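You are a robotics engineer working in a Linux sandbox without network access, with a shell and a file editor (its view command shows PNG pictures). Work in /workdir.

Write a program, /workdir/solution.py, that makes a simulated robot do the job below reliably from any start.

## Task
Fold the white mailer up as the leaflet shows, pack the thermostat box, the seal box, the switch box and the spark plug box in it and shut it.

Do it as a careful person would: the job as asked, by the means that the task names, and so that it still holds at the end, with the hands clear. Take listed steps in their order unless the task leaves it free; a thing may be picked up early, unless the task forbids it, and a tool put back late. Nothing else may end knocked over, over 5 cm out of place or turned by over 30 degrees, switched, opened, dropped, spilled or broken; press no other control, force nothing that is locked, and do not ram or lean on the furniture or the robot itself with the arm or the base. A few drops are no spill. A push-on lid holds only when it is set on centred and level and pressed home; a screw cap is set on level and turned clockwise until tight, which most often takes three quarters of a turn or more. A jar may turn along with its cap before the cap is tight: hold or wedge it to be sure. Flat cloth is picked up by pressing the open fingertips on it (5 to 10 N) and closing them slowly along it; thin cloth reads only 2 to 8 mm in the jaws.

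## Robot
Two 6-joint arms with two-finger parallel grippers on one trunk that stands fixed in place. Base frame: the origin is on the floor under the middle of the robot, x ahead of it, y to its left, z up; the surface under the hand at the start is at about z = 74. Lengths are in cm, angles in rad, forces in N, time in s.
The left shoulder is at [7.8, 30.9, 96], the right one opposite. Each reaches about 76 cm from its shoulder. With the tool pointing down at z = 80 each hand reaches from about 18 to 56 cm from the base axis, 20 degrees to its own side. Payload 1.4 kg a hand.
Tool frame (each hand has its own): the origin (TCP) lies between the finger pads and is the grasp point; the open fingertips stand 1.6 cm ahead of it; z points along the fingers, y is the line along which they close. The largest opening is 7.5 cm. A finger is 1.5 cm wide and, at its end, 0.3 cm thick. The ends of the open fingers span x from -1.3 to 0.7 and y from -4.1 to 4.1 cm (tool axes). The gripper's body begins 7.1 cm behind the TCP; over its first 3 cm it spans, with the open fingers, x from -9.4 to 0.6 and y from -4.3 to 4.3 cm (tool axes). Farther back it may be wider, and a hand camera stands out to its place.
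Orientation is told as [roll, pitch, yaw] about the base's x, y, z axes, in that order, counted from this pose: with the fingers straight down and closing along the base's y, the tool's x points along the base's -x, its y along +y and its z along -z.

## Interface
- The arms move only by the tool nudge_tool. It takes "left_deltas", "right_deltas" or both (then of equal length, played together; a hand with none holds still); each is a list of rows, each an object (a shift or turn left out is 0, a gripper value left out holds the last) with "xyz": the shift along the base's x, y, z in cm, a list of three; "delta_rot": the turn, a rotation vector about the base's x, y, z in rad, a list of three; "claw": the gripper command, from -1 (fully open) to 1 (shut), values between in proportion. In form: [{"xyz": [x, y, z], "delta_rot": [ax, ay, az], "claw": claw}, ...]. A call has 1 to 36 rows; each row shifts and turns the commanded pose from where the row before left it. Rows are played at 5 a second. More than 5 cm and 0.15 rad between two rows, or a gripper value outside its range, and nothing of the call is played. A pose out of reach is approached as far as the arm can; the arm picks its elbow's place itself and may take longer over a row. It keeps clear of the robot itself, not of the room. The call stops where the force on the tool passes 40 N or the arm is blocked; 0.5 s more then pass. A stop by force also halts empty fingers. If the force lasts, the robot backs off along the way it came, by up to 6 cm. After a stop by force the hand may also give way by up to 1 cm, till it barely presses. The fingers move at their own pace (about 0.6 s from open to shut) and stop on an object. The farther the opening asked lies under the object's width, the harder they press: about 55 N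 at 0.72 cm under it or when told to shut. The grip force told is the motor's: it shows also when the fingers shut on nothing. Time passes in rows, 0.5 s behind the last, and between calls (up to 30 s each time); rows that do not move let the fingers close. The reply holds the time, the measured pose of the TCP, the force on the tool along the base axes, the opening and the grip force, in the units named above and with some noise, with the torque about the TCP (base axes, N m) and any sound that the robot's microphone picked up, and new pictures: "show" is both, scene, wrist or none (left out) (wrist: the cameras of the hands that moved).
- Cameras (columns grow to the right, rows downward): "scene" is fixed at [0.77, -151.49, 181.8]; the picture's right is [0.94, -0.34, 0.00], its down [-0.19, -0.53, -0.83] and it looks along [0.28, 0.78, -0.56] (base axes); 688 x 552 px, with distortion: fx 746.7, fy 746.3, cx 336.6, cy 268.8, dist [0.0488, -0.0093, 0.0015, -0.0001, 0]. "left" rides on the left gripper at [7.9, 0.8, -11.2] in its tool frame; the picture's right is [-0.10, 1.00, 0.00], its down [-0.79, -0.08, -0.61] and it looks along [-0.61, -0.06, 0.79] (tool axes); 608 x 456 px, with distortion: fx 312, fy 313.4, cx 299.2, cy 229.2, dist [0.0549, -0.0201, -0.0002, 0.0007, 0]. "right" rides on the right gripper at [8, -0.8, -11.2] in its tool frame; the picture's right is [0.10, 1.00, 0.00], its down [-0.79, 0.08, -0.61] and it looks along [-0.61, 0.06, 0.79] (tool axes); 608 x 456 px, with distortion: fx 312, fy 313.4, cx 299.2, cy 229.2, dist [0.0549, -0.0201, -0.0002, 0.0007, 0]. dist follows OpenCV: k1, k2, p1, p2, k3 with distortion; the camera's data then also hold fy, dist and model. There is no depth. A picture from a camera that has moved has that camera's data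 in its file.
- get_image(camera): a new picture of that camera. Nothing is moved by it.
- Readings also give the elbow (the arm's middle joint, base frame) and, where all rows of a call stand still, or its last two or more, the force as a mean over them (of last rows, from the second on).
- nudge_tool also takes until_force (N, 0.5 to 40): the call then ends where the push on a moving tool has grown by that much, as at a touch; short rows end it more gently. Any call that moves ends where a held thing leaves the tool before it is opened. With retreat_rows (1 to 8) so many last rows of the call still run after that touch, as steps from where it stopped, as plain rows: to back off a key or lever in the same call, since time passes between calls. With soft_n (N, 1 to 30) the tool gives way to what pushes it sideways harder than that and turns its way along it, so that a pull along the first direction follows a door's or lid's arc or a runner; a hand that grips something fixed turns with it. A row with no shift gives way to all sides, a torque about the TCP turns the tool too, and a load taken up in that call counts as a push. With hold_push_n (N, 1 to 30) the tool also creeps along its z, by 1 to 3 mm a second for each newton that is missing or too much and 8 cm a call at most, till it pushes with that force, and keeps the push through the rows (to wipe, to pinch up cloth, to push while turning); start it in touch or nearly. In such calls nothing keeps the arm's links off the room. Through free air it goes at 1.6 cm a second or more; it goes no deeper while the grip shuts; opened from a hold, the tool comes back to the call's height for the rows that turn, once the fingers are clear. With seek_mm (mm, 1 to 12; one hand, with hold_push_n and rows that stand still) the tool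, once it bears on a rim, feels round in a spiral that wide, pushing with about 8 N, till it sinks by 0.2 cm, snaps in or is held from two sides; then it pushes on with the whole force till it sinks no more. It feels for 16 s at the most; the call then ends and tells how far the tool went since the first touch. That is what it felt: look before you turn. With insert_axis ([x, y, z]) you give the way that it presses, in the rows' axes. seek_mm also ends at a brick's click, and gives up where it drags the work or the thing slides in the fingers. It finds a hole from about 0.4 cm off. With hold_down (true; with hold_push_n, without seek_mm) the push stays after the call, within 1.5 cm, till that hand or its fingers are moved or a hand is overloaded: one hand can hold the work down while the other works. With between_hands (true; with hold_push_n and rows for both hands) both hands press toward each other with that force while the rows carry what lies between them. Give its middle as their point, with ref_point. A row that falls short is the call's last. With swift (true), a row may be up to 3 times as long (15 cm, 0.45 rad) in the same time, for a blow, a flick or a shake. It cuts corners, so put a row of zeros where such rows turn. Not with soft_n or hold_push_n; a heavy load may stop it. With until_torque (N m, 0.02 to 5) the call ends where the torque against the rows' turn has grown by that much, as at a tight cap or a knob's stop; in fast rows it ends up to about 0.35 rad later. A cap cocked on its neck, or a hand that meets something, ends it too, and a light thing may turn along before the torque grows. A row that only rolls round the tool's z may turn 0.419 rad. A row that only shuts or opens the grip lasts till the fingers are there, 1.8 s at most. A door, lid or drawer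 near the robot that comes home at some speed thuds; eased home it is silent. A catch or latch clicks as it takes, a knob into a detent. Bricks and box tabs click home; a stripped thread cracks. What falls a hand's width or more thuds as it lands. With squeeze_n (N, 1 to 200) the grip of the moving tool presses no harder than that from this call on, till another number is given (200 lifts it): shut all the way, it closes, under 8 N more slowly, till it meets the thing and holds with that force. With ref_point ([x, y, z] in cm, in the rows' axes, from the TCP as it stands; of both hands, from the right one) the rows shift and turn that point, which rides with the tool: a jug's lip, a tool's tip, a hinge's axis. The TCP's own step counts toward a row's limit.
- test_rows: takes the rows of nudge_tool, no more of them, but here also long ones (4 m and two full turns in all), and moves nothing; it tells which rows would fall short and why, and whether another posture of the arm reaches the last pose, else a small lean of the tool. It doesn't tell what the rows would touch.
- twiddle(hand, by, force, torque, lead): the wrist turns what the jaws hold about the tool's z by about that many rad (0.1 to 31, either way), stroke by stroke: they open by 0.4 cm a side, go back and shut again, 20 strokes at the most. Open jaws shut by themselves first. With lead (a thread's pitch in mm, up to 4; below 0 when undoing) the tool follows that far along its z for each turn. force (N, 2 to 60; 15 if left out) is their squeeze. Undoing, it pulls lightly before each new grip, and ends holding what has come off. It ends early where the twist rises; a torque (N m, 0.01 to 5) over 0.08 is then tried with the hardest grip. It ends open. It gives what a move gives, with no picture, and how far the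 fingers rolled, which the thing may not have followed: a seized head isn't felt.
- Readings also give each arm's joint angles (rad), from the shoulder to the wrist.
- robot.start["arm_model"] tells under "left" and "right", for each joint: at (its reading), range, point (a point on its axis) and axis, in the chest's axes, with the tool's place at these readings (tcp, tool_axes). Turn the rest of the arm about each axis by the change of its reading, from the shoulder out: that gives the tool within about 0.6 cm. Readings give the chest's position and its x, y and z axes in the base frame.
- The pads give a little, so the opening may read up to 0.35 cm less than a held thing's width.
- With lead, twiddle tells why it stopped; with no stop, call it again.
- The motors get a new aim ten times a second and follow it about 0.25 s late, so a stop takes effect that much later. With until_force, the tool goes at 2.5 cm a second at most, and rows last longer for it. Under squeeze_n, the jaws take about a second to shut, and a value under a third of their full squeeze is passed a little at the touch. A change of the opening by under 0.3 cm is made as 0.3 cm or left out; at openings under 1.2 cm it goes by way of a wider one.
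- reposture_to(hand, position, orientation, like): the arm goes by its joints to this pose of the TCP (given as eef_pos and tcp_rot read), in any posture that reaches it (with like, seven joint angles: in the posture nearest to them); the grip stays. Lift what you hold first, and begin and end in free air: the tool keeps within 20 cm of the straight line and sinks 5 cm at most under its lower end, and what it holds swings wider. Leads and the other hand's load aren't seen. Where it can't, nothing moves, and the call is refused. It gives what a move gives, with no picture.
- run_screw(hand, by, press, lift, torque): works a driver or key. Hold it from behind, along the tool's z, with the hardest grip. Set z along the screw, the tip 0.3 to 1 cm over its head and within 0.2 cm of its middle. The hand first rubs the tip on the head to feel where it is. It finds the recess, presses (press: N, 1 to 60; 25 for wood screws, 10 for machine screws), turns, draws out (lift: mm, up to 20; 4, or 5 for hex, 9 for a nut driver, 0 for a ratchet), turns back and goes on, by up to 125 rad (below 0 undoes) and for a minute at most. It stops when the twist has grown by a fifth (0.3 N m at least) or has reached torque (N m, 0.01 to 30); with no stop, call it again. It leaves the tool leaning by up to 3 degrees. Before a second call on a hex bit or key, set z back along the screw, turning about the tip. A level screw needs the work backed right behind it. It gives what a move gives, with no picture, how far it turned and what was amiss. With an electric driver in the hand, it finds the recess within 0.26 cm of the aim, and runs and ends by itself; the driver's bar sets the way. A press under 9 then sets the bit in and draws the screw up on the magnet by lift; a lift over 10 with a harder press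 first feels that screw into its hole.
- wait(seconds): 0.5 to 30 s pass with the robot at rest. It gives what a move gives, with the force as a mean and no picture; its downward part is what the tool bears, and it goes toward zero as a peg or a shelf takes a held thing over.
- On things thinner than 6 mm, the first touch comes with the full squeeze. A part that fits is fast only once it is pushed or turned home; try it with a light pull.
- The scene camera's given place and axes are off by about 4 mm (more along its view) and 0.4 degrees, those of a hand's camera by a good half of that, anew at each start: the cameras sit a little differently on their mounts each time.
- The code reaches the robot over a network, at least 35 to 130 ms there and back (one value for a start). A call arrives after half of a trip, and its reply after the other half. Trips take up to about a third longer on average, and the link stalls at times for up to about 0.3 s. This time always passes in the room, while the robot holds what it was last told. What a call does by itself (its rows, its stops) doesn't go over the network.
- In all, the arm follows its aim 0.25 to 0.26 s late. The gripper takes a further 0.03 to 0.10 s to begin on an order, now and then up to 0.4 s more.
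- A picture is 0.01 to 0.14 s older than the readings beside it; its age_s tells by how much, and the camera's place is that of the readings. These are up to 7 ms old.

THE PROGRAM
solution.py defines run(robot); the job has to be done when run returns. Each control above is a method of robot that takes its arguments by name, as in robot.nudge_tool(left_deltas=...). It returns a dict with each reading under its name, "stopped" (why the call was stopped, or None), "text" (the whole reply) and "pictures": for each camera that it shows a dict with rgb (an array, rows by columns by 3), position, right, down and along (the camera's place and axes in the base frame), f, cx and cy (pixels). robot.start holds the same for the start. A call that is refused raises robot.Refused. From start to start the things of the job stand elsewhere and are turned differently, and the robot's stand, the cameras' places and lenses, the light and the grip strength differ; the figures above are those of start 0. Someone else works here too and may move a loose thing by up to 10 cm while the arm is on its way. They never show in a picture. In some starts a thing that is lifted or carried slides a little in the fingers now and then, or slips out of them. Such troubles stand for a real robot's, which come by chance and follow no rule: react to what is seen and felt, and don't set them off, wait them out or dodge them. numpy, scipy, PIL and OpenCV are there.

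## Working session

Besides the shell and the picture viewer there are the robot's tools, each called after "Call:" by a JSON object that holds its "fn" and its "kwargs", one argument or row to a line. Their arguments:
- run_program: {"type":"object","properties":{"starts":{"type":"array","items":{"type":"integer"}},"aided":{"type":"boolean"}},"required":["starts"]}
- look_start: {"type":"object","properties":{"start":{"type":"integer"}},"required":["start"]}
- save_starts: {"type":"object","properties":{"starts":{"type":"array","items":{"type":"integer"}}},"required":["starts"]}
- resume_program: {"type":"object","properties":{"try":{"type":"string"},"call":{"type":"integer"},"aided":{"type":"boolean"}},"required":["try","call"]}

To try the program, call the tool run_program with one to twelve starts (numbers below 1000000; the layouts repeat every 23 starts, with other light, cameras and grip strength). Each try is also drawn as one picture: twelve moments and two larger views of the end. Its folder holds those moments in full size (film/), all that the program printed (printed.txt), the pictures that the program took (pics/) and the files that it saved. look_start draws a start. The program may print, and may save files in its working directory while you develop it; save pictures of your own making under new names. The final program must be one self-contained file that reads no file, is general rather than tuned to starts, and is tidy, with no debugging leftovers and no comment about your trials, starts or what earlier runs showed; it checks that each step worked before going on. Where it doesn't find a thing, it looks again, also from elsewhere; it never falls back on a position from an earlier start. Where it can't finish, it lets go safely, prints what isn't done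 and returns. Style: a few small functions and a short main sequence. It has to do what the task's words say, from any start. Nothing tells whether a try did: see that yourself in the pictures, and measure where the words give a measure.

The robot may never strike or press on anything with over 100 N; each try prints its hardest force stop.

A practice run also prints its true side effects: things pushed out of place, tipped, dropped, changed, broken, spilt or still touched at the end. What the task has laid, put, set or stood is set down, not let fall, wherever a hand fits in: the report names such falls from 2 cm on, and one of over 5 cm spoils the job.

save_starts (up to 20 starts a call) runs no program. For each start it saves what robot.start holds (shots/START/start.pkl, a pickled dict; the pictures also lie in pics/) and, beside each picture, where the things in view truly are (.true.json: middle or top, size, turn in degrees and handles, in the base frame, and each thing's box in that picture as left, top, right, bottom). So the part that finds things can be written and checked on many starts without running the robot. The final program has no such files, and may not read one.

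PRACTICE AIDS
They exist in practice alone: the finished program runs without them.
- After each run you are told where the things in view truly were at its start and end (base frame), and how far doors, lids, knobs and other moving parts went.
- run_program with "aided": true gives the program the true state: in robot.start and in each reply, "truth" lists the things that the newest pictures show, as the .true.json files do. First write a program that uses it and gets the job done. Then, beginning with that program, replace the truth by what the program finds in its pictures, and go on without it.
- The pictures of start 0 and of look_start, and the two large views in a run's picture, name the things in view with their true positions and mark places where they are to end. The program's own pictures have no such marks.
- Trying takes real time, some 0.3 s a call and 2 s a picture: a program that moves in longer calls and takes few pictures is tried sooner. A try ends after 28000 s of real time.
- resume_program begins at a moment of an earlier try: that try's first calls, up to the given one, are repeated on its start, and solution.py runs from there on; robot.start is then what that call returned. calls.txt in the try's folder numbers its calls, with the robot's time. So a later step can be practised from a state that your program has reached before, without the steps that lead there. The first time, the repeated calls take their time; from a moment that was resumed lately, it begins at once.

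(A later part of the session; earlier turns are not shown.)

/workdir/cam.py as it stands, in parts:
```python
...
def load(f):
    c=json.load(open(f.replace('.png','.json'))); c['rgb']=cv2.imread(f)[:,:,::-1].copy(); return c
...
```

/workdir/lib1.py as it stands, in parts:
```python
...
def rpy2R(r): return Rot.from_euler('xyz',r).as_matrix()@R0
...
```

View /workdir/pics/a.png

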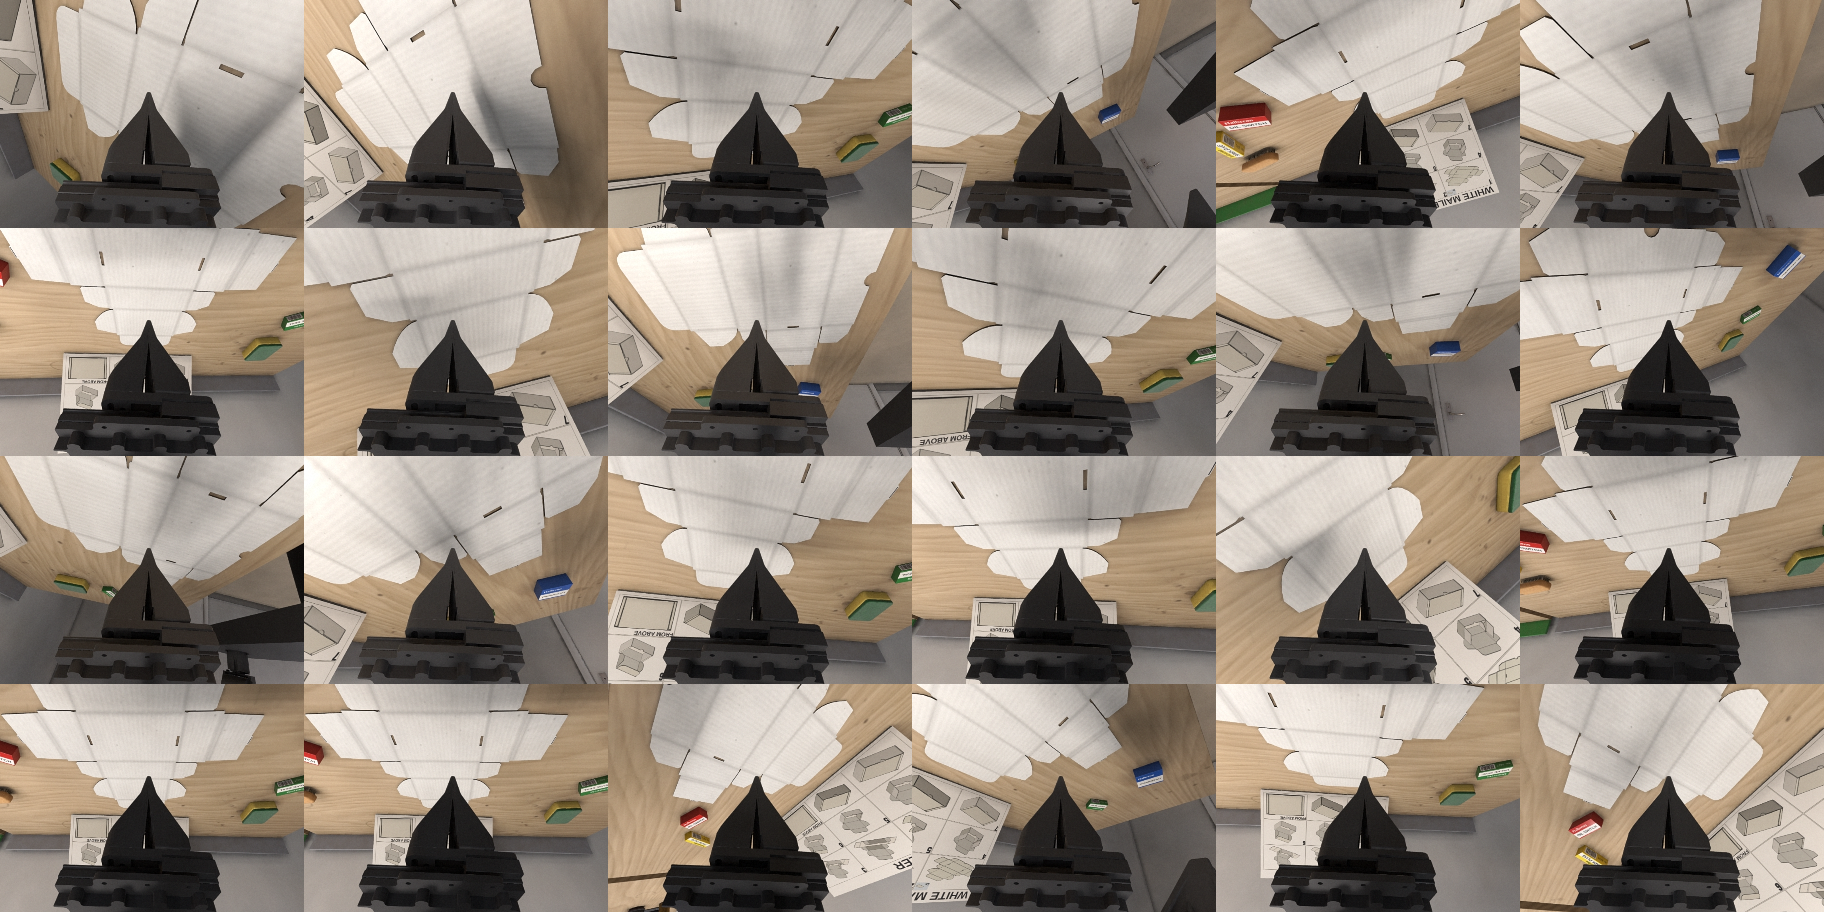

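```bash
cd /workdir; python3 - <<'E'
from lib1 import *
for run in ['007_start9','007_start32']:
    st,log=pickle.load(open(f'runs/{run}/cal.pkl','rb'))
    for i,l in enumerate(log):
        h=l['h']
        extra=[t for t in l['r']['text'].split('\n') if not t.startswith(('left_','right_','chest','clock','left joints','right joints'))]
        if extra: print(i,l['p'],l['r2'][h+'_eef_pos'],l['qc'],extra)
print(log[0]['r'].keys())
E
```

```text
1 [35.19 -5.55 79.4 ] [36.3, -6.06, 79.55] [ 0.9   0.74  1.65  0.71  2.02 -0.09] ['right hand out of reach, approached as far as the arm can: row 13 (row 13: the arm would meet the other arm; short by 0.4 cm and 0.035 rad)']
15 [40.75  2.82 85.81] [42.01, 1.68, 84.72] [0.8  0.82 1.14 1.03 1.91 1.07] ['right hand out of reach, approached as far as the arm can: row 8 (row 8: the arm would meet the other arm; short by 0.8 cm and 0.052 rad)']
17 [32.76 -1.27 90.04] [35.57, -2.0, 88.81] [0.87 0.31 1.78 0.78 1.93 1.19] ['right hand out of reach, approached as far as the arm can: row 12 (row 12: the arm would meet the other arm; short by 1.6 cm and 0.07 rad)']
18 [29.62  1.47 90.5 ] [35.55, -1.99, 88.81] [0.98 0.5  1.48 1.07 1.92 0.97] ['right hand out of reach, approached as far as the arm can: row 1 (row 1: the arm would meet the other arm; short by 0.8 cm and 0.07 rad)']
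36 [34.98  1.8  82.85] [41.6, -2.76, 80.65] [ 1.05  0.74  1.52  0.72  2.06 -0.38] ['right hand out of reach, approached as far as the arm can: row 17 (row 17: the arm would meet the other arm; short by 0.6 cm and 0.087 rad)']
41 [40.26 -4.06 82.41] [49.48, -9.66, 79.98] [ 0.58  1.06  0.88  1.4   1.18 -1.  ] ['right hand out of reach, approached as far as the arm can: row 15 (row 15: joint 4 at its end (1 is at the shoulder); short by 0.3 cm and 0.087 rad)']
42 [48.6  -4.86 80.77] [49.8, -10.22, 79.44] [0.34 0.98 1.16 0.82 1.17 0.76] ["right hand out of reach, approached as far as the arm can: row 5 (row 5: the arm can't take that pose from this posture; short by 0.3 cm and 0.035 rad)"]
15 [40.75  2.82 85.81] [41.39, 1.63, 85.25] [0.8  0.82 1.14 1.03 1.91 1.07] ['right hand out of reach, approached as far as the arm can: row 7 (row 7: the arm would meet the other arm; short by 0.3 cm and 0.017 rad)']
18 [29.62  1.47 90.5 ] [31.92, -0.69, 91.04] [0.98 0.5  1.48 1.07 1.92 0.97] ['right hand out of reach, approached as far as the arm can: row 3 (row 3: the arm would meet the other arm; short by 0.3 cm and 0.035 rad)']
19 [36.66 -2.46 86.39] [31.92, -0.66, 91.05] [ 0.82  0.71  1.33  1.03  1.73 -0.24] ['right hand out of reach, approached as far as the arm can: row 1 (row 1: the arm would meet the other arm; short by 0.4 cm and 0.052 rad)']
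22 [38.55  1.47 86.01] [34.96, 1.11, 90.49] [0.91 0.67 1.44 0.74 1.99 0.12] ['right hand out of reach, approached as far as the arm can: row 13 (row 13: the arm would meet the other arm; short by 0.3 cm and 0.07 rad)']
32 [40.67  3.07 81.51] [37.07, 2.55, 87.07] [ 0.8   1.04  0.9   1.11  1.56 -0.5 ] ['right hand out of reach, approached as far as the arm can: row 17 (row 17: the arm would meet the other arm; short by 0.4 cm and 0.052 rad)']
33 [34.65  0.12 86.64] [33.29, 1.07, 87.85] [0.72 0.71 1.31 1.19 1.59 1.38] ['right hand out of reach, approached as far as the arm can: row 11 (row 11: the arm would meet the other arm; short by 0.4 cm and 0.07 rad)']
34 [41.37  1.43 88.97] [33.27, 1.06, 87.86] [ 0.84  0.8   1.08  1.11  1.68 -0.9 ] ['right hand out of reach, approached as far as the arm can: row 1 (row 1: the arm would meet the other arm; short by 0.1 cm and 0.07 rad)']
35 [44.44 -6.65 91.75] [33.8, -4.65, 88.2] [0.34 0.67 1.27 1.04 1.17 0.82] ['right hand out of reach, approached as far as the arm can: row 16 (row 16: joint 6 at its end (1 is at the shoulder); short by 0.2 cm and 0.087 rad)']
36 [34.98  1.8  82.85] [26.84, 0.4, 80.63] [ 1.05  0.74  1.52  0.72  2.06 -0.38] ['right hand out of reach, approached as far as the arm can: row 13 (row 13: the arm would meet the other arm; short by 0.6 cm and 0.105 rad)']
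38 [39.91 -5.28 87.43] [32.15, -6.8, 83.9] [0.5  0.36 1.9  0.39 1.36 0.48] ['right hand out of reach, approached as far as the arm can: row 19 (row 19: joint 6 at its end (1 is at the shoulder); short by 0.4 cm and 0.07 rad)']
42 [48.6  -4.86 80.77] [38.38, -6.17, 77.22] [0.34 0.98 1.16 0.82 1.17 0.76] ['right hand out of reach, approached as far as the arm can: row 23 (row 23: joint 6 at its end (1 is at the shoulder); short by 0.5 cm and 0.087 rad)']
44 [34.86  1.36 79.25] [28.31, -3.59, 76.98] [ 0.95  0.53  2.06  0.01  1.74 -0.58] ["right hand out of reach, approached as far as the arm can: row 8 (row 8: the arm would meet the robot's body; short by 0.3 cm and 0.035 rad)"]
dict_keys(['stopped', 'text', 'clock', 'left_eef_pos', 'left_tcp_rot', 'left_ft_force', 'left_ft_torque', 'left_opening', 'left_grip_force', 'left_joint angles', 'left_elbow', 'right_eef_pos', 'right_tcp_rot', 'right_ft_force', 'right_ft_torque', 'right_opening', 'right_grip_force', 'right_joint angles', 'right_elbow', "right joints allow a turn about the tool's z of", 'chest position', 'chest axes', 'pictures'])
```

```bash
cd /workdir; cat > vis.py <<'E'
from lib1 import *
def half_outline():
    notch=[(np.sin(a),-10.85+np.cos(a)) for a in np.linspace(0,np.pi/2,5)]
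    wing=[(7.75,11.25),(8.9,11.5),(10,12.1),(11.1,13.15),(12,14.3),(12.7,15.5)]
    corner=[(5.35+2*np.cos(a),24.1+2*np.sin(a)) for a in np.linspace(0,np.pi/2,5)]
    return notch+[(8.49,-10.85),(10.9,-10.6),(13.3,-9.15),(13.3,-5.7),(13.0,-5.4),(8.5,-5.4),(8.5,-5.15),(14.8,-5.15),(14.8,-4.8),(20.95,-4.55),
      (20.95,-.9),(21.25,-.9),(21.25,.9),(20.95,.9),(20.95,4.55),(14.8,4.8),(14.8,5.15),(8.5,5.15),(8.5,5.4),(13,5.4),(13.3,5.7),(13.3,9.15),(10.9,10.6),(8.49,10.85),(7.75,10.95)]+wing+[(12.7,18.5),(7.75,20.2),(7.75,20.9),(7.35,20.9)]+corner+[(0,26.1)]
H=np.array(half_outline()); OUT=np.vstack([H,H[-2:0:-1]*[-1,1]])
SLOTS=[np.array([(s*8.15-.2,-1.1),(s*8.15-.2,1.1),(s*8.15+.2,1.1),(s*8.15+.2,-1.1)]) for s in(-1,1)]
def sample(polys,step=0.4):
    P=[];N=[];I=[]
    k=0
    for poly in polys:
        for a,b in zip(poly,np.roll(poly,-1,0)):
            L=np.linalg.norm(b-a);k+=1
            if L<0.35: continue
            n=max(1,int(L/step));t=(b-a)/L
            for u in (np.arange(n)+.5)/n: P.append(a+u*(b-a));N.append((t[1],-t[0]));I.append(k-1)
    return np.array(P),np.array(N),np.array(I)
EP,EN,EI=sample([OUT]+SLOTS)
TH=0.27
EP3=np.c_[EP,np.full(len(EP),TH)];EN3=np.c_[EN,np.zeros(len(EN))]
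def camT(c):
    T=np.eye(4);T[:3,:3]=Rot.from_matrix(np.array([c['right'],c['down'],c['along']]).T).as_matrix();T[:3,3]=c['position'];return T
def pix(c,Pc):
    z=np.maximum(Pc[...,2],1e-3);x=Pc[...,0]/z;y=Pc[...,1]/z
    k1,k2,p1,p2,k3=c['dist'];r2=np.minimum(x*x+y*y,2.5);g=1+k1*r2+k2*r2**2+k3*r2**3
    return np.stack([c['cx']+c['f']*(x*g+2*p1*x*y+p2*(r2+2*x*x)),c['cy']+c['fy']*(y*g+p1*(r2+2*y*y)+2*p2*x*y)],-1)
def tf(T,P): return P@T[:3,:3].T+T[:3,3]
def se3(v):
    T=np.eye(4);T[:3,:3]=Rot.from_rotvec(v[3:]).as_matrix();T[:3,3]=v[:3];return T
def planar(x,y,yaw,z=74): return se3(np.array([x,y,z,0,0,yaw]))
def samp(im,uv):
    s=uv.shape[:-1];uv=uv.reshape(1,-1,2).astype(np.float32) if uv.ndim==2 else uv.astype(np.float32)
    return cv2.remap(im,uv[...,0],uv[...,1],cv2.INTER_LINEAR,borderMode=cv2.BORDER_REPLICATE).reshape(s)
def edge_match(c,im,dark,M,P,N,rad):
    uv=pix(c,tf(M,P));t=pix(c,tf(M,P+.05*np.cross([0,0,1],N)))-uv;o=pix(c,tf(M,P+.05*N))-uv
    n=np.c_[t[:,1],-t[:,0]];n/=np.linalg.norm(n,axis=1)[:,None]+1e-9;n*=np.sign((n*o).sum(1))[:,None]
    h,w=im.shape
    ok=(tf(M,P)[:,2]>2)&(uv[:,0]>4)&(uv[:,0]<w-5)&(uv[:,1]>4)&(uv[:,1]<h-5)
    s=np.arange(-rad-1,rad+1.01,.5)
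    L=uv[:,None]+s[None,:,None]*n[:,None]
    v=samp(im,L);g=(v[:,:-4]-v[:,4:])/(v[:,:-4]+20);s=s[2:-2]
    bad=samp(dark,L)[:,2:-2]>0
    ok&=samp(dark,uv)==0
    g2=np.where(bad,0,np.minimum(g,.25))*(1-.5*np.abs(s)/rad)
    k=g2.argmax(1);i=np.arange(len(k))
    gg=v[:,:-4]-v[:,4:]
    for _ in range(4):
        k=np.clip(k,1,len(s)-2);k=k+np.argmax(np.c_[gg[i,k-1],gg[i,k],gg[i,k+1]],1)-1
    k=np.clip(k,1,len(s)-2)
    a,b,d=gg[i,k-1],gg[i,k],gg[i,k+1]
    off=s[k]+.5*np.clip(.5*(a-d)/np.minimum(a-2*b+d,-1e-6),-1,1)
    return uv+off[:,None]*n,n,ok&(g[i,k]>.07)&~bad[i,k],ok
def fit(c,M,dark,rads=(40,30,20,12,8,5,3,3),P=EP3,N=EN3):
    im=cv2.GaussianBlur(c['rgb'][...,2].astype(np.float32),(0,0),.8)
    for rad in rads:
        tg,n,ok,vis=edge_match(c,im,dark,M,P,N,rad)
        if ok.sum()<20: return M,0,None
        for it in range(4):
            f=lambda M:((pix(c,tf(M,P[ok]))-tg[ok])*n[ok]).sum(1)
            r=f(M);J=np.stack([(f(se3(np.eye(6)[j]*1e-4)@M)-r)/1e-4 for j in range(6)],1)
            w=1/(1+(r/(rad*.25))**2)
            Hs=J.T@(J*w[:,None])
            pr=np.diag([1,1,1,100,100,100])*rad
            M=se3(-np.linalg.solve(Hs+pr,J.T@(w*r)))@M
    good=np.abs(r)<1
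    return M,good.sum()/vis.sum(),dict(tg=tg[ok],n=n[ok],idx=np.where(ok)[0],r=r,H=Hs,ngood=good.sum())
def draw(c,M,polys=None):
    im=c['rgb'][...,::-1].copy()
    Pc=tf(M,EP3)
    for p in pix(c,Pc[Pc[:,2]>2]):
        if np.abs(p).max()<2000: cv2.circle(im,tuple(int(round(a)) for a in p),1,(0,0,255),-1)
    return im
E
cat > ana2.py <<'E'
from vis import *
res={}
for run in ['007_start9','007_start32']:
    st,log=pickle.load(open(f'runs/{run}/cal.pkl','rb'))
    B=planar(39.45,-4.5,np.radians(-91))
    ims=[]
    for h in ['right','left']:
        L=[l for l in log if l['h']==h]
        mx=np.percentile([l['pic']['rgb'].mean(2) for l in L],80,axis=0)
        dark=cv2.dilate((mx<75).astype(np.uint8),np.ones((11,11))).astype(np.float32); dark[:170]=0
        out=[]
        for l in L:
            c=l['pic'];M0=np.linalg.inv(camT(c))@B;best=None
            for ax in (0,-.07,.07):
              for ay in (0,-.07,.07):
                tcp=np.array([0,-1.,13.7]);D=se3(np.r_[tcp,0,0,0])@se3(np.array([0,0,0,ax,ay,0]))@se3(np.r_[-tcp,0,0,0])
                M,q,info=fit(c,D@M0,dark)
                if best is None or q>best[1]: best=(M,q,info)
              if best[1]>.8: break
            out.append((l,)+best);ims.append(draw(c,best[0]))
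        print(run,h,np.array([o[2] for o in out]))
        res[run,h]=(st,out)
pickle.dump(res,open('fits.pkl','wb'))
cv2.imwrite('pics/a.png',np.vstack([np.hstack(ims[k:k+3]) for k in (0,3)]))
E
time python3 ana2.py
```

```text
007_start9 right [0.78 0.76 0.84 0.9  0.76 0.79 0.84 0.75 0.92 0.86 0.89 0.8  0.91 0.76 0.88 0.95 0.83 0.75 0.76 0.66 0.85 0.94 0.93 0.8  0.96 0.89 0.71 0.93 0.84 0.79 0.9  0.87 0.78 0.66 0.83 0.94 0.74 0.8  0.87
 0.85 0.87 0.84 0.78 0.7  0.91]
007_start9 left [0.87 0.83 0.77 0.84 0.71 0.82 0.68 0.83 0.79 0.77 0.64 0.81 0.84 0.81 0.87 0.71 0.72 0.86 0.81 0.88 0.72 0.9  0.87 0.89 0.8  0.75 0.91 0.86 0.89 0.87 0.65 0.83 0.81 0.85 0.77 0.84 0.77 0.8  0.87
 0.83 0.86 0.83 0.77 0.87 0.71]
007_start32 right [0.76 0.7  0.82 0.91 0.8  0.79 0.87 0.77 0.9  0.87 0.81 0.83 0.91 0.72 0.89 0.93 0.88 0.81 0.85 0.86 0.78 0.77 0.93 0.72 0.81 0.76 0.8  0.77 0.7  0.89 0.83 0.7  0.76 0.79 0.79 0.74 0.83 0.69 0.71
 0.74 0.88 0.78 0.82 0.76 0.84]
007_start32 left [0.9  0.85 0.84 0.84 0.71 0.82 0.77 0.84 0.8  0.76 0.67 0.84 0.83 0.82 0.91 0.73 0.79 0.9  0.81 0.86 0.79 0.91 0.69 0.85 0.8  0.79 0.93 0.86 0.91 0.86 0.78 0.83 0.81 0.87 0.69 0.86 0.79 0.81 0.87
 0.87 0.88 0.83 0.79 0.83 0.71]
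real	0m28.965s
user	0m27.792s
sys	0m1.296s
```

View /workdir/pics/a.png

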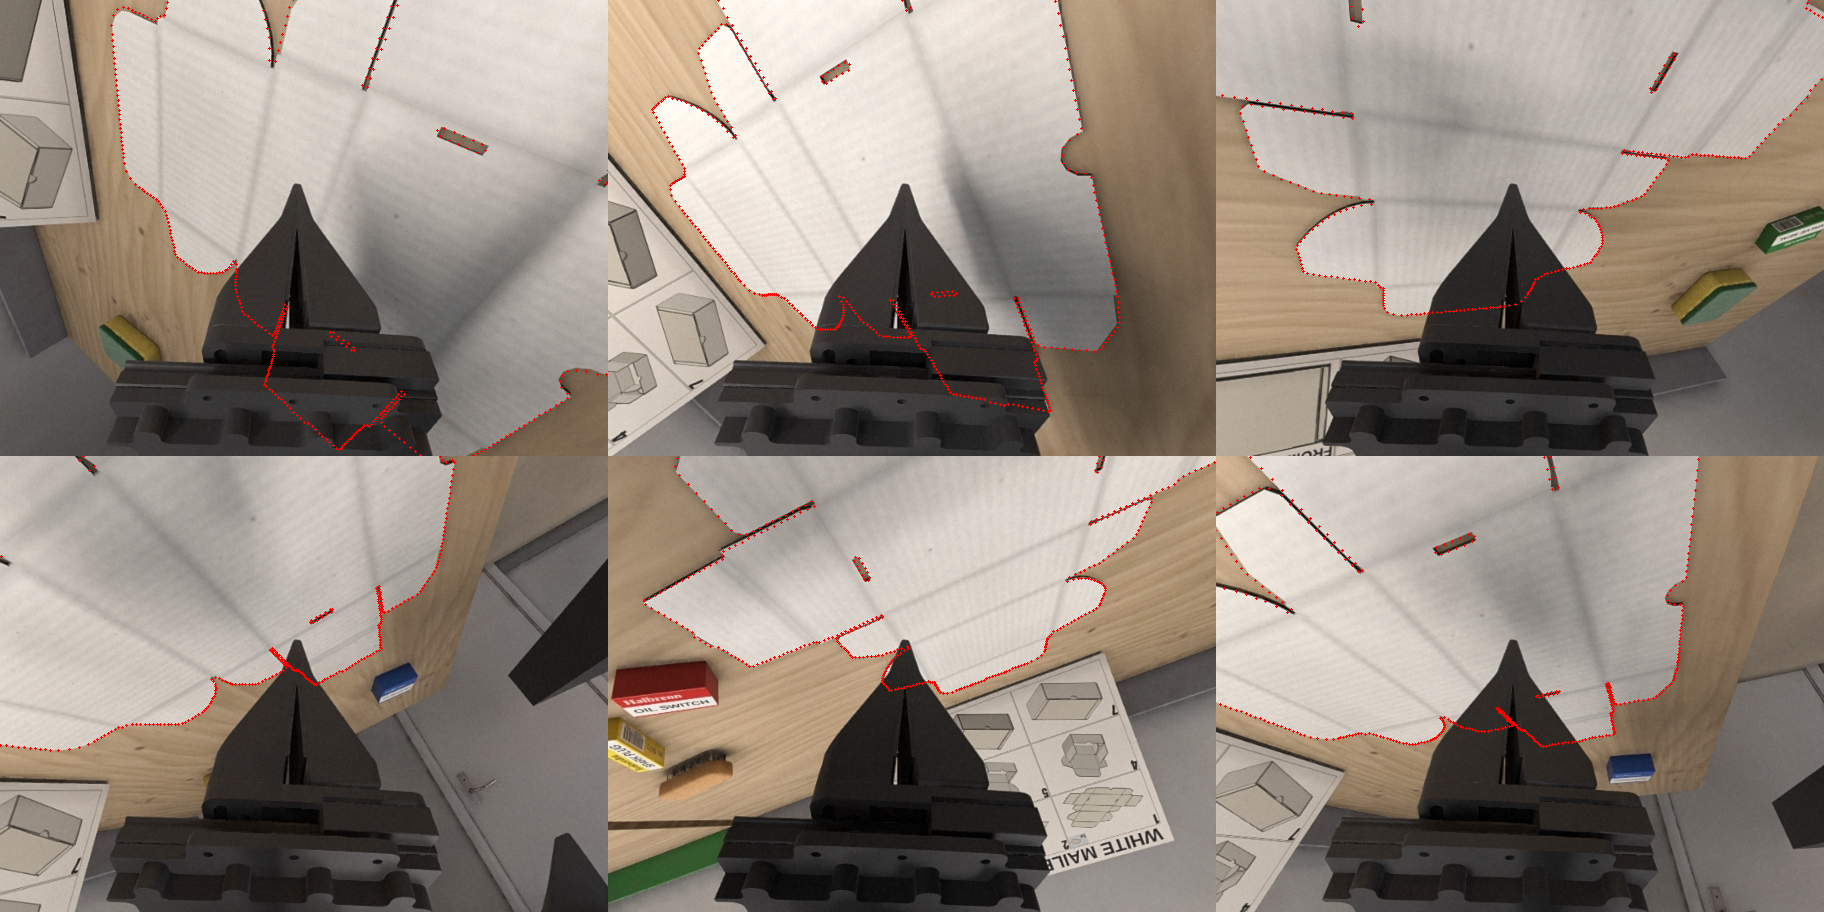

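```bash
cd /workdir; cat > ana3.py <<'E'
from vis import *
res=pickle.load(open('fits.pkl','rb'))
r=0.025
X,Y=np.meshgrid(np.arange(-1,23,r),np.arange(27,-12,-r))
acc=np.zeros(X.shape);W=np.zeros(X.shape)+1e-9
for key,(st,out) in res.items():
    mx=np.percentile([o[0]['pic']['rgb'].mean(2) for o in out],80,axis=0)
    dark=cv2.dilate((mx<75).astype(np.uint8),np.ones((11,11))).astype(np.float32); dark[:170]=0
    for l,M,q,info in out[::2]:
        c=l['pic'];b=c['rgb'][...,2].astype(np.float32)
        for sg in (1,-1):
            Pc=tf(M,np.stack([sg*X,Y,0*X+TH],-1));uv=pix(c,Pc)
            ok=(Pc[...,2]>2)&(uv[...,0]>0)&(uv[...,0]<607)&(uv[...,1]>0)&(uv[...,1]<455)&(samp(dark,uv)==0)
            w=ok*(20/np.linalg.norm(Pc,axis=-1))**8
            acc+=w*samp(b,uv);W+=w
im=np.repeat((acc/W).astype(np.uint8)[...,None],3,2).copy()
pickle.dump(im,open('mosaic.pkl','wb'))
for p in OUT: cv2.circle(im,(int(round((p[0]+1)/r)),int(round((27-p[1])/r))),2,(0,0,255),-1)
for s in SLOTS:
  for p in s: cv2.circle(im,(int(round((p[0]+1)/r)),int(round((27-p[1])/r))),2,(0,0,255),-1)
cv2.imwrite('pics/a.png',np.hstack([im[:780,:640],im[780:]]))
E
time python3 ana3.py
```

```text
real	0m24.101s
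user	0m22.023s
sys	0m1.614s
```

View /workdir/pics/a.png

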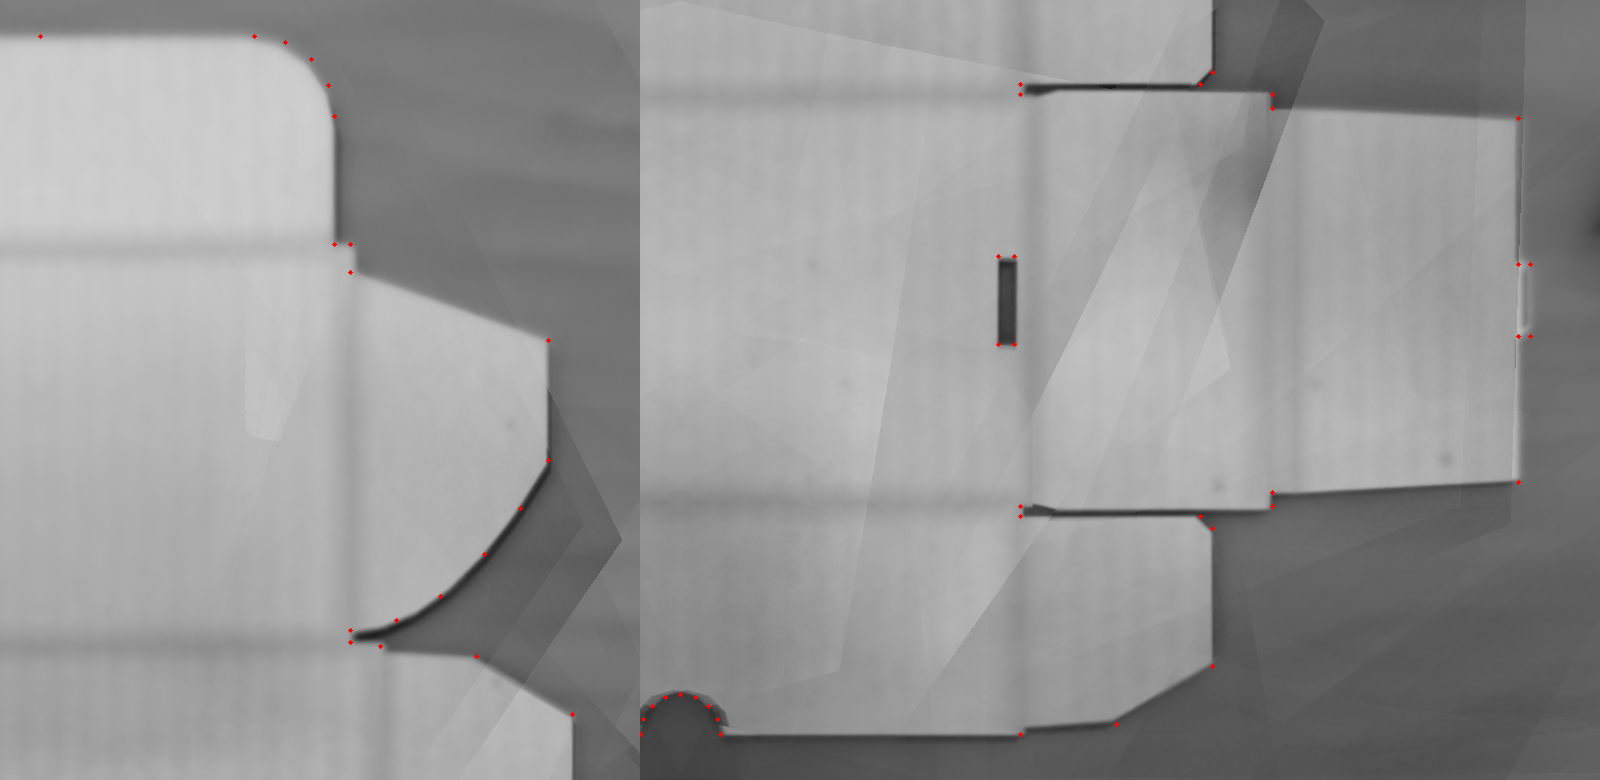

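```bash
cd /workdir; python3 - <<'E'
import re
s=open('vis.py').read()
a=s.index('def half_outline');b=s.index('H=np.array(half')
s=s[:a]+'''def half_outline():
    notch=[(1.1*np.sin(a),-10.85+1.1*np.cos(a)) for a in np.linspace(0,np.pi/2,5)]
    wing=[(7.85,11.22),(8.9,11.42),(10,12.03),(11.1,13.1),(12,14.3),(12.7,15.42)]
    corner=[(5.35+2*np.cos(a),24.1+2*np.sin(a)) for a in np.linspace(0,np.pi/2,5)]
    return notch+[(8.6,-10.85),(8.6,-10.72),(10.85,-10.55),(13.3,-9.13),(13.3,-5.7),(13.0,-5.4),(8.6,-5.4),(8.6,-5.1),(9.4,-5.24),(14.8,-5.24),(14.8,-4.8),(20.95,-4.55),
      (20.95,-.9),(21.2,-.8),(21.2,.8),(20.95,.9),(20.95,4.55),(14.8,4.8),(14.8,5.24),(9.4,5.24),(8.6,5.1),(8.6,5.4),(13,5.4),(13.3,5.7),(13.3,9.13),(10.85,10.55),(8.6,10.72),(8.6,10.85),(7.85,11.0)]+wing+[(12.7,18.5),(7.85,20.15),(7.85,20.9),(7.35,20.9)]+corner+[(0,26.1)]
'''+s[b:]
s=s.replace("(s*8.15-.2,-1.1),(s*8.15-.2,1.1),(s*8.15+.2,1.1),(s*8.15+.2,-1.1)","(s*8.18-.22,-1.05),(s*8.18-.22,1.05),(s*8.18+.22,1.05),(s*8.18+.22,-1.05)").replace("TH=0.27","TH=0.3")
open('vis.py','w').write(s)
E
cat > ana4.py <<'E'
from vis import *
import collections
res=pickle.load(open('fits.pkl','rb'))
acc=collections.defaultdict(list)
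for key,(st,out) in res.items():
    mx=np.percentile([o[0]['pic']['rgb'].mean(2) for o in out],80,axis=0)
    dark=cv2.dilate((mx<75).astype(np.uint8),np.ones((11,11))).astype(np.float32); dark[:170]=0
    for i,(l,M,q,info) in enumerate(out):
        c=l['pic'];M,q,info=fit(c,M,dark,(5,3,3,2));out[i]=(l,M,q,info)
        idx=info['idx']
        sc=((pix(c,tf(M,EP3[idx]+.01*EN3[idx]))-pix(c,tf(M,EP3[idx])))*info['n']).sum(1)/.01
        for k,r,s in zip(idx,info['r'],sc):
            if s>12: acc[k].append(-r/s)
    print(key,np.mean([o[2] for o in out]))
pickle.dump(res,open('fits2.pkl','wb'))
V=np.vstack([OUT]+SLOTS)
for e in np.unique(EI):
    ks=[k for k in np.where(EI==e)[0] if len(acc[k])>3]
    if not ks or V[e][0]<-0.01 and e<len(OUT): continue
    m=np.array([np.median(acc[k]) for k in ks])
    print(e,V[e],'%.3f %.3f'%(m[:len(m)//2+1].mean(),m[len(m)//2:].mean()),end=' | ')
E
time python3 ana4.py
```

```text
('007_start9', 'right') 0.9187974209149244
('007_start9', 'left') 0.9067133414964447
('007_start32', 'right') 0.8903197491299931
('007_start32', 'left') 0.9111706325117492
0 [ 0.   -9.75] 0.039 0.039 | 1 [ 0.42 -9.83] 0.024 0.024 | 2 [  0.78 -10.07] 0.014 0.014 | 3 [  1.02 -10.43] 0.016 0.016 | 4 [  1.1  -10.85] 0.011 0.017 | 6 [  8.6  -10.72] -0.036 -0.031 | 7 [ 10.85 -10.55] -0.039 -0.029 | 8 [13.3  -9.13] 0.003 -0.002 | 9 [13.3 -5.7] -0.090 -0.090 | 10 [13.  -5.4] -0.033 -0.035 | 12 [ 8.6 -5.1] 0.016 -0.004 | 13 [ 9.4  -5.24] 0.002 0.002 | 14 [14.8  -5.24] -0.057 -0.057 | 15 [14.8 -4.8] 0.023 -0.024 | 21 [20.95  4.55] -0.006 0.012 | 22 [14.8  4.8] -0.020 -0.020 | 23 [14.8   5.24] -0.005 -0.004 | 24 [9.4  5.24] -0.016 0.001 | 26 [8.6 5.4] -0.009 -0.015 | 27 [13.   5.4] -0.085 -0.085 | 28 [13.3  5.7] 0.008 0.011 | 29 [13.3   9.13] -0.015 -0.022 | 30 [10.85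 10.55] -0.011 -0.022 | 32 [ 8.6  10.85] 0.029 0.029 | 34 [ 7.85 11.22] 0.047 0.043 | 35 [ 8.9  11.42] 0.012 0.001 | 36 [10.   12.03] -0.009 -0.009 | 37 [11.1 13.1] -0.014 -0.008 | 38 [12.  14.3] -0.013 -0.011 | 39 [12.7  15.42] -0.021 -0.023 | 40 [12.7 18.5] 0.008 0.031 | 41 [ 7.85 20.15] 0.015 0.015 | 42 [ 7.85 20.9 ] -0.018 -0.018 | 43 [ 7.35 20.9 ] -0.025 -0.024 | 44 [ 7.35 24.1 ] -0.075 -0.075 | 45 [ 7.2  24.87] -0.113 -0.113 | 98 [-8.4  -1.05] -0.025 -0.023 | 99 [-8.4   1.05] -0.003 -0.003 | 100 [-7.96  1.05] 0.007 0.005 | 101 [-7.96 -1.05] -0.030 -0.030 | 102 [ 7.96 -1.05] 0.005 0.007 | 103 [7.96 1.05] -0.005 -0.005 | 104 [8.4  1.05] -0.014 -0.016 | 105 [ 8.4  -1.05] -0.024 -0.024 | 
real	0m4.783s
user	0m4.142s
sys	0m0.533s
```

```bash
cd /workdir; sed -i 's/corner=\[(5.35+2\*np.cos(a),24.1+2\*np.sin(a))/corner=[(5.03+2.3*np.cos(a),23.8+2.3*np.sin(a))/; s/(13.3,-5.7),(13.0,-5.4)/(13.3,-5.85),(12.9,-5.41)/; s/(13,5.4),(13.3,5.7)/(12.9,5.41),(13.3,5.85)/' vis.py; python3 ana4.py >/dev/null; cat > ana5.py <<'E'
from vis import *
res=pickle.load(open('fits2.pkl','rb'))
def logT(T): return np.r_[T[:3,3],Rot.from_matrix(T[:3,:3]).as_rotvec()]
def toolT(r,h):
    T=np.eye(4);T[:3,:3]=rpy2R(r[h+'_tcp_rot']);T[:3,3]=r[h+'_eef_pos'];return T
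if __name__=='__main__':
  for key,(st,out) in res.items():
    h=key[1]
    B=planar(39.45,-4.5,np.radians(-91))
    if key==('007_start32','left'): B=planar(40.4,-5.2,np.radians(-90.7))
    mounts=[];E=[]
    for l,M,q,info in out:
        T=toolT(l['r2'],h);C=camT(l['pic']);mounts.append(logT(np.linalg.inv(T)@C))
        Tt=B@np.linalg.inv(M)@np.linalg.inv(C)@T
        E.append(np.r_[Tt[:3,3]-T[:3,3],np.degrees(Rot.from_matrix(Tt[:3,:3]@T[:3,:3].T).as_rotvec()),np.degrees(Rot.from_matrix(T[:3,:3].T@Tt[:3,:3]).as_rotvec()),np.array(l['r2'][h+'_joint angles'])[[0,1,3,4,5,6]]])
    E=np.array(E)
    print(key,np.mean(mounts,0),np.std(mounts,0))
    print(E[:12]);print(np.median(E,0),E.std(0))
E
python3 ana5.py
```

```text
('007_start9', 'right') [  8.02  -0.78 -11.11  -0.53  -0.48   1.41] [0.03 0.07 0.03 0.   0.   0.  ]
[[ 0.21 -0.27 -0.05  0.23 -0.02  0.74  0.12 -0.59 -0.49  0.76  0.61  1.95  0.15  1.99 -1.03]
 [ 0.27 -0.43 -0.03  0.49  0.55  0.46 -0.72 -0.35 -0.34  0.87  0.7   1.71  0.63  2.01 -0.22]
 [-0.15 -0.24  0.14  0.36  0.05  1.15 -0.59  0.24 -1.02  0.44  0.78  1.42  0.68  1.39  0.25]
 [ 0.06  0.06 -0.12  0.51 -0.45  0.86 -0.28 -0.25 -1.03  0.38  0.78  1.41  0.88  0.97 -0.68]
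 [-0.09 -0.33  0.01  0.43  0.5   1.34 -0.71  0.94 -0.91  0.53  0.17  2.26  0.22  1.75  0.89]
 [ 0.14 -0.09  0.02  0.52 -0.35  0.97 -0.27 -0.58 -0.96  0.5   0.49  1.95  0.42  1.31 -0.61]
 [-0.13 -0.3  -0.04  0.24  0.68  0.68 -0.49  0.69 -0.52  0.68  0.33  1.72  0.77  1.78  0.61]
 [-0.17 -0.13  0.16  0.57  0.2   0.96 -0.55  0.49 -0.87  0.34  1.    1.02  1.    1.41  0.55]
 [ 0.03 -0.33 -0.16  0.91 -0.32  0.37  0.12 -0.97 -0.34  0.55  0.71  1.25  1.02  1.47 -0.87]
 [-0.23 -0.2   0.07  0.18  0.24  1.2  -0.58  0.36 -1.03  0.46  0.71  1.58  0.53  1.47  0.19]
 [ 0.07 -0.25  0.02  0.05 -0.32  0.54 -0.07 -0.14 -0.61  0.47  0.71  1.58  0.4   1.16 -0.67]
 [ 0.01 -0.45  0.1   0.22  0.24  1.   -0.53  0.6  -0.68  0.52  0.05  2.25  0.33  1.34  0.51]]
[-0.09 -0.15  0.02  0.42  0.2   1.   -0.44  0.39 -0.87  0.47  0.7   1.52  0.68  1.47  0.25] [0.17 0.14 0.11 0.25 0.42 0.27 0.3  0.64 0.23 0.19 0.29 0.51 0.42 0.28 0.73]
('007_start9', 'left') [  7.93   0.78 -11.34  -0.5   -0.55   1.6 ] [0.04 0.04 0.02 0.   0.   0.  ]
[[ 0.25 -0.15 -0.56  0.76 -2.06 -2.84 -0.4   0.32  3.56  0.81  0.59  1.78  0.31  1.32 -0.62]
 [-0.06 -0.28 -0.64  0.46 -2.01 -2.99 -0.31  0.31  3.61  0.73  1.08  0.9   0.78  1.25 -0.93]
 [ 0.27 -0.01 -0.84  1.18  1.39 -2.49 -0.03  0.66  3.02  1.02  0.97  1.04  1.22  1.99  0.61]
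 [-0.02 -0.15 -0.74  1.15 -0.85 -3.55  0.   -0.02  3.83  0.83  0.81  1.55  0.41  1.65 -0.75]
 [-0.09 -0.17 -0.75  0.6  -0.68 -3.32 -0.39  0.12  3.42  0.81  0.78  1.19  0.99  1.47  0.58]
 [-0.25  0.09 -0.5   0.83 -0.58 -3.54 -0.21  0.27  3.66  0.67  1.07  0.94  0.82  1.5   1.03]
 [ 0.15  0.2  -0.69  0.69 -0.82 -2.83 -0.29  0.12  3.01  0.69  0.94  1.23  0.72  1.49 -0.27]
 [ 0.31  0.1  -0.88  1.15  1.56 -2.06  0.17  0.49  2.78  1.    1.18  0.78  1.35  2.13  0.35]
 [ 0.07 -0.25 -0.7  -1.76 -1.92 -2.45 -0.46 -0.96  3.41  0.53  1.2   0.7   1.38  1.07 -0.64]
 [ 0.08  0.16 -0.55  0.81 -1.33 -2.9  -0.34  0.02  3.27  0.7   0.65  1.68  0.42  1.36  0.55]
 [-0.09 -0.12 -0.51  0.3   0.02 -3.68  0.17  0.49  3.65  0.65  0.6   1.45  0.9   1.56  0.8 ]
 [ 0.12  0.03 -0.62  2.09  1.37 -2.39  0.05  0.87  3.34  1.03  0.56  1.61  0.88  2.14  0.31]]
[-0.02 -0.05 -0.6   1.18 -0.68 -3.03 -0.26  0.21  3.61  0.76  0.77  1.54  0.73  1.63  0.28] [0.19 0.15 0.15 1.   1.15 0.41 0.31 0.38 0.27 0.19 0.31 0.46 0.35 0.33 0.73]
('007_start32', 'right') [  7.94  -0.76 -11.07  -0.53  -0.48   1.42] [0.04 0.03 0.02 0.   0.   0.  ]
[[-0.32 -0.26  0.07  0.74  0.21  0.74 -0.06 -1.05 -0.21  0.76  0.61  1.96  0.15  2.   -1.03]
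 [-0.12 -0.19  0.12  0.99  0.36  0.42 -0.85 -0.73 -0.1   0.89  0.72  1.67  0.7   2.01 -0.1 ]
 [-0.26 -0.12  0.58  0.53 -0.44  0.8  -0.59 -0.3  -0.82  0.45  0.78  1.43  0.71  1.37  0.33]
 [-0.16 -0.02  0.28  1.02 -0.51  0.5  -0.38 -0.82 -0.85  0.4   0.78  1.4   0.91  0.99 -0.59]
 [-0.16 -0.23  0.45  0.42 -0.13  1.11 -0.81  0.39 -0.8   0.53  0.14  2.28  0.25  1.73  0.98]
 [-0.19 -0.09  0.35  1.1  -0.4   0.79 -0.45 -1.09 -0.77  0.52  0.49  1.93  0.46  1.33 -0.51]
 [-0.35 -0.1   0.39  0.43 -0.07  0.64 -0.62 -0.02 -0.46  0.68  0.32  1.72  0.81  1.75  0.71]
 [-0.1   0.    0.63  0.51 -0.41  0.62 -0.58 -0.12 -0.68  0.34  0.99  1.04  1.02  1.39  0.62]
 [-0.28 -0.25  0.14  1.37 -0.14  0.24 -0.22 -1.37 -0.17  0.57  0.73  1.21  1.07  1.5  -0.76]
 [-0.33 -0.07  0.45  0.44 -0.25  0.9  -0.6  -0.17 -0.83  0.46  0.71  1.57  0.57  1.46  0.28]
 [-0.29 -0.28  0.31  0.71 -0.38  0.35 -0.16 -0.77 -0.38  0.49  0.71  1.55  0.46  1.18 -0.58]
 [-0.1  -0.42  0.58  0.41 -0.11  0.62 -0.57  0.14 -0.47  0.53  0.04  2.25  0.36  1.33  0.59]]
[-0.19 -0.11  0.4   0.41 -0.15  0.64 -0.41  0.06 -0.61  0.61  0.49  1.72  0.73  1.54  0.89] [0.27 0.23 0.13 0.34 0.37 0.39 0.31 0.54 0.33 0.2  0.27 0.41 0.37 0.31 0.85]
('007_start32', 'left') [  7.9    0.8  -11.31  -0.5   -0.55   1.6 ] [0.03 0.05 0.02 0.   0.   0.  ]
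[[ 0.54  0.08 -0.27  0.65 -2.33 -3.02 -0.54  0.17  3.83  0.81  0.58  1.78  0.3   1.31 -0.62]
 [ 0.24 -0.2  -0.32  0.36 -2.23 -3.15 -0.45  0.23  3.84  0.73  1.1   0.86  0.8   1.25 -0.94]
 [ 0.26  0.28 -0.44  1.29  1.22 -2.77 -0.16  0.43  3.26  1.02  0.96  1.04  1.22  1.99  0.61]
 [ 0.17 -0.05 -0.38  1.02 -1.23 -3.66 -0.34 -0.21  3.97  0.83  0.8   1.55  0.4   1.65 -0.75]
 [ 0.03  0.31 -0.49  0.69 -0.69 -3.74 -0.42  0.21  3.83  0.81  0.77  1.19  0.98  1.47  0.58]
 [-0.42  0.37 -0.35  1.02 -0.7  -3.77 -0.33  0.19  3.95  0.67  1.08  0.93  0.82  1.5   1.03]
 [ 0.39  0.44 -0.37  0.78 -1.02 -3.04 -0.44  0.1   3.27  0.69  0.95  1.22  0.72  1.49 -0.28]
 [ 0.38  0.25 -0.41  1.21  1.37 -2.44  0.02  0.21  3.04  1.    1.18  0.78  1.35  2.12  0.35]
 [ 0.45 -0.04 -0.64 -1.72 -2.13 -2.78 -0.61 -0.81  3.77  0.53  1.2   0.7   1.38  1.07 -0.64]
 [ 0.19  0.64 -0.39  0.93 -1.27 -3.34 -0.34  0.26  3.66  0.7   0.65  1.68  0.42  1.36  0.55]
 [-0.18  0.29 -0.28  0.41  0.07 -4.    0.11  0.57  3.98  0.65  0.61  1.44  0.9   1.57  0.79]
 [ 0.18  0.29 -0.24  2.11  1.04 -2.68 -0.11  0.51  3.53  1.03  0.56  1.61  0.88  2.14  0.3 ]]
[ 0.18  0.29 -0.33  1.11 -0.69 -3.3  -0.32  0.21  3.87  0.76  0.77  1.53  0.73  1.63  0.28] [0.31 0.21 0.12 0.99 1.17 0.42 0.29 0.35 0.26 0.19 0.31 0.46 0.35 0.33 0.73]
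```

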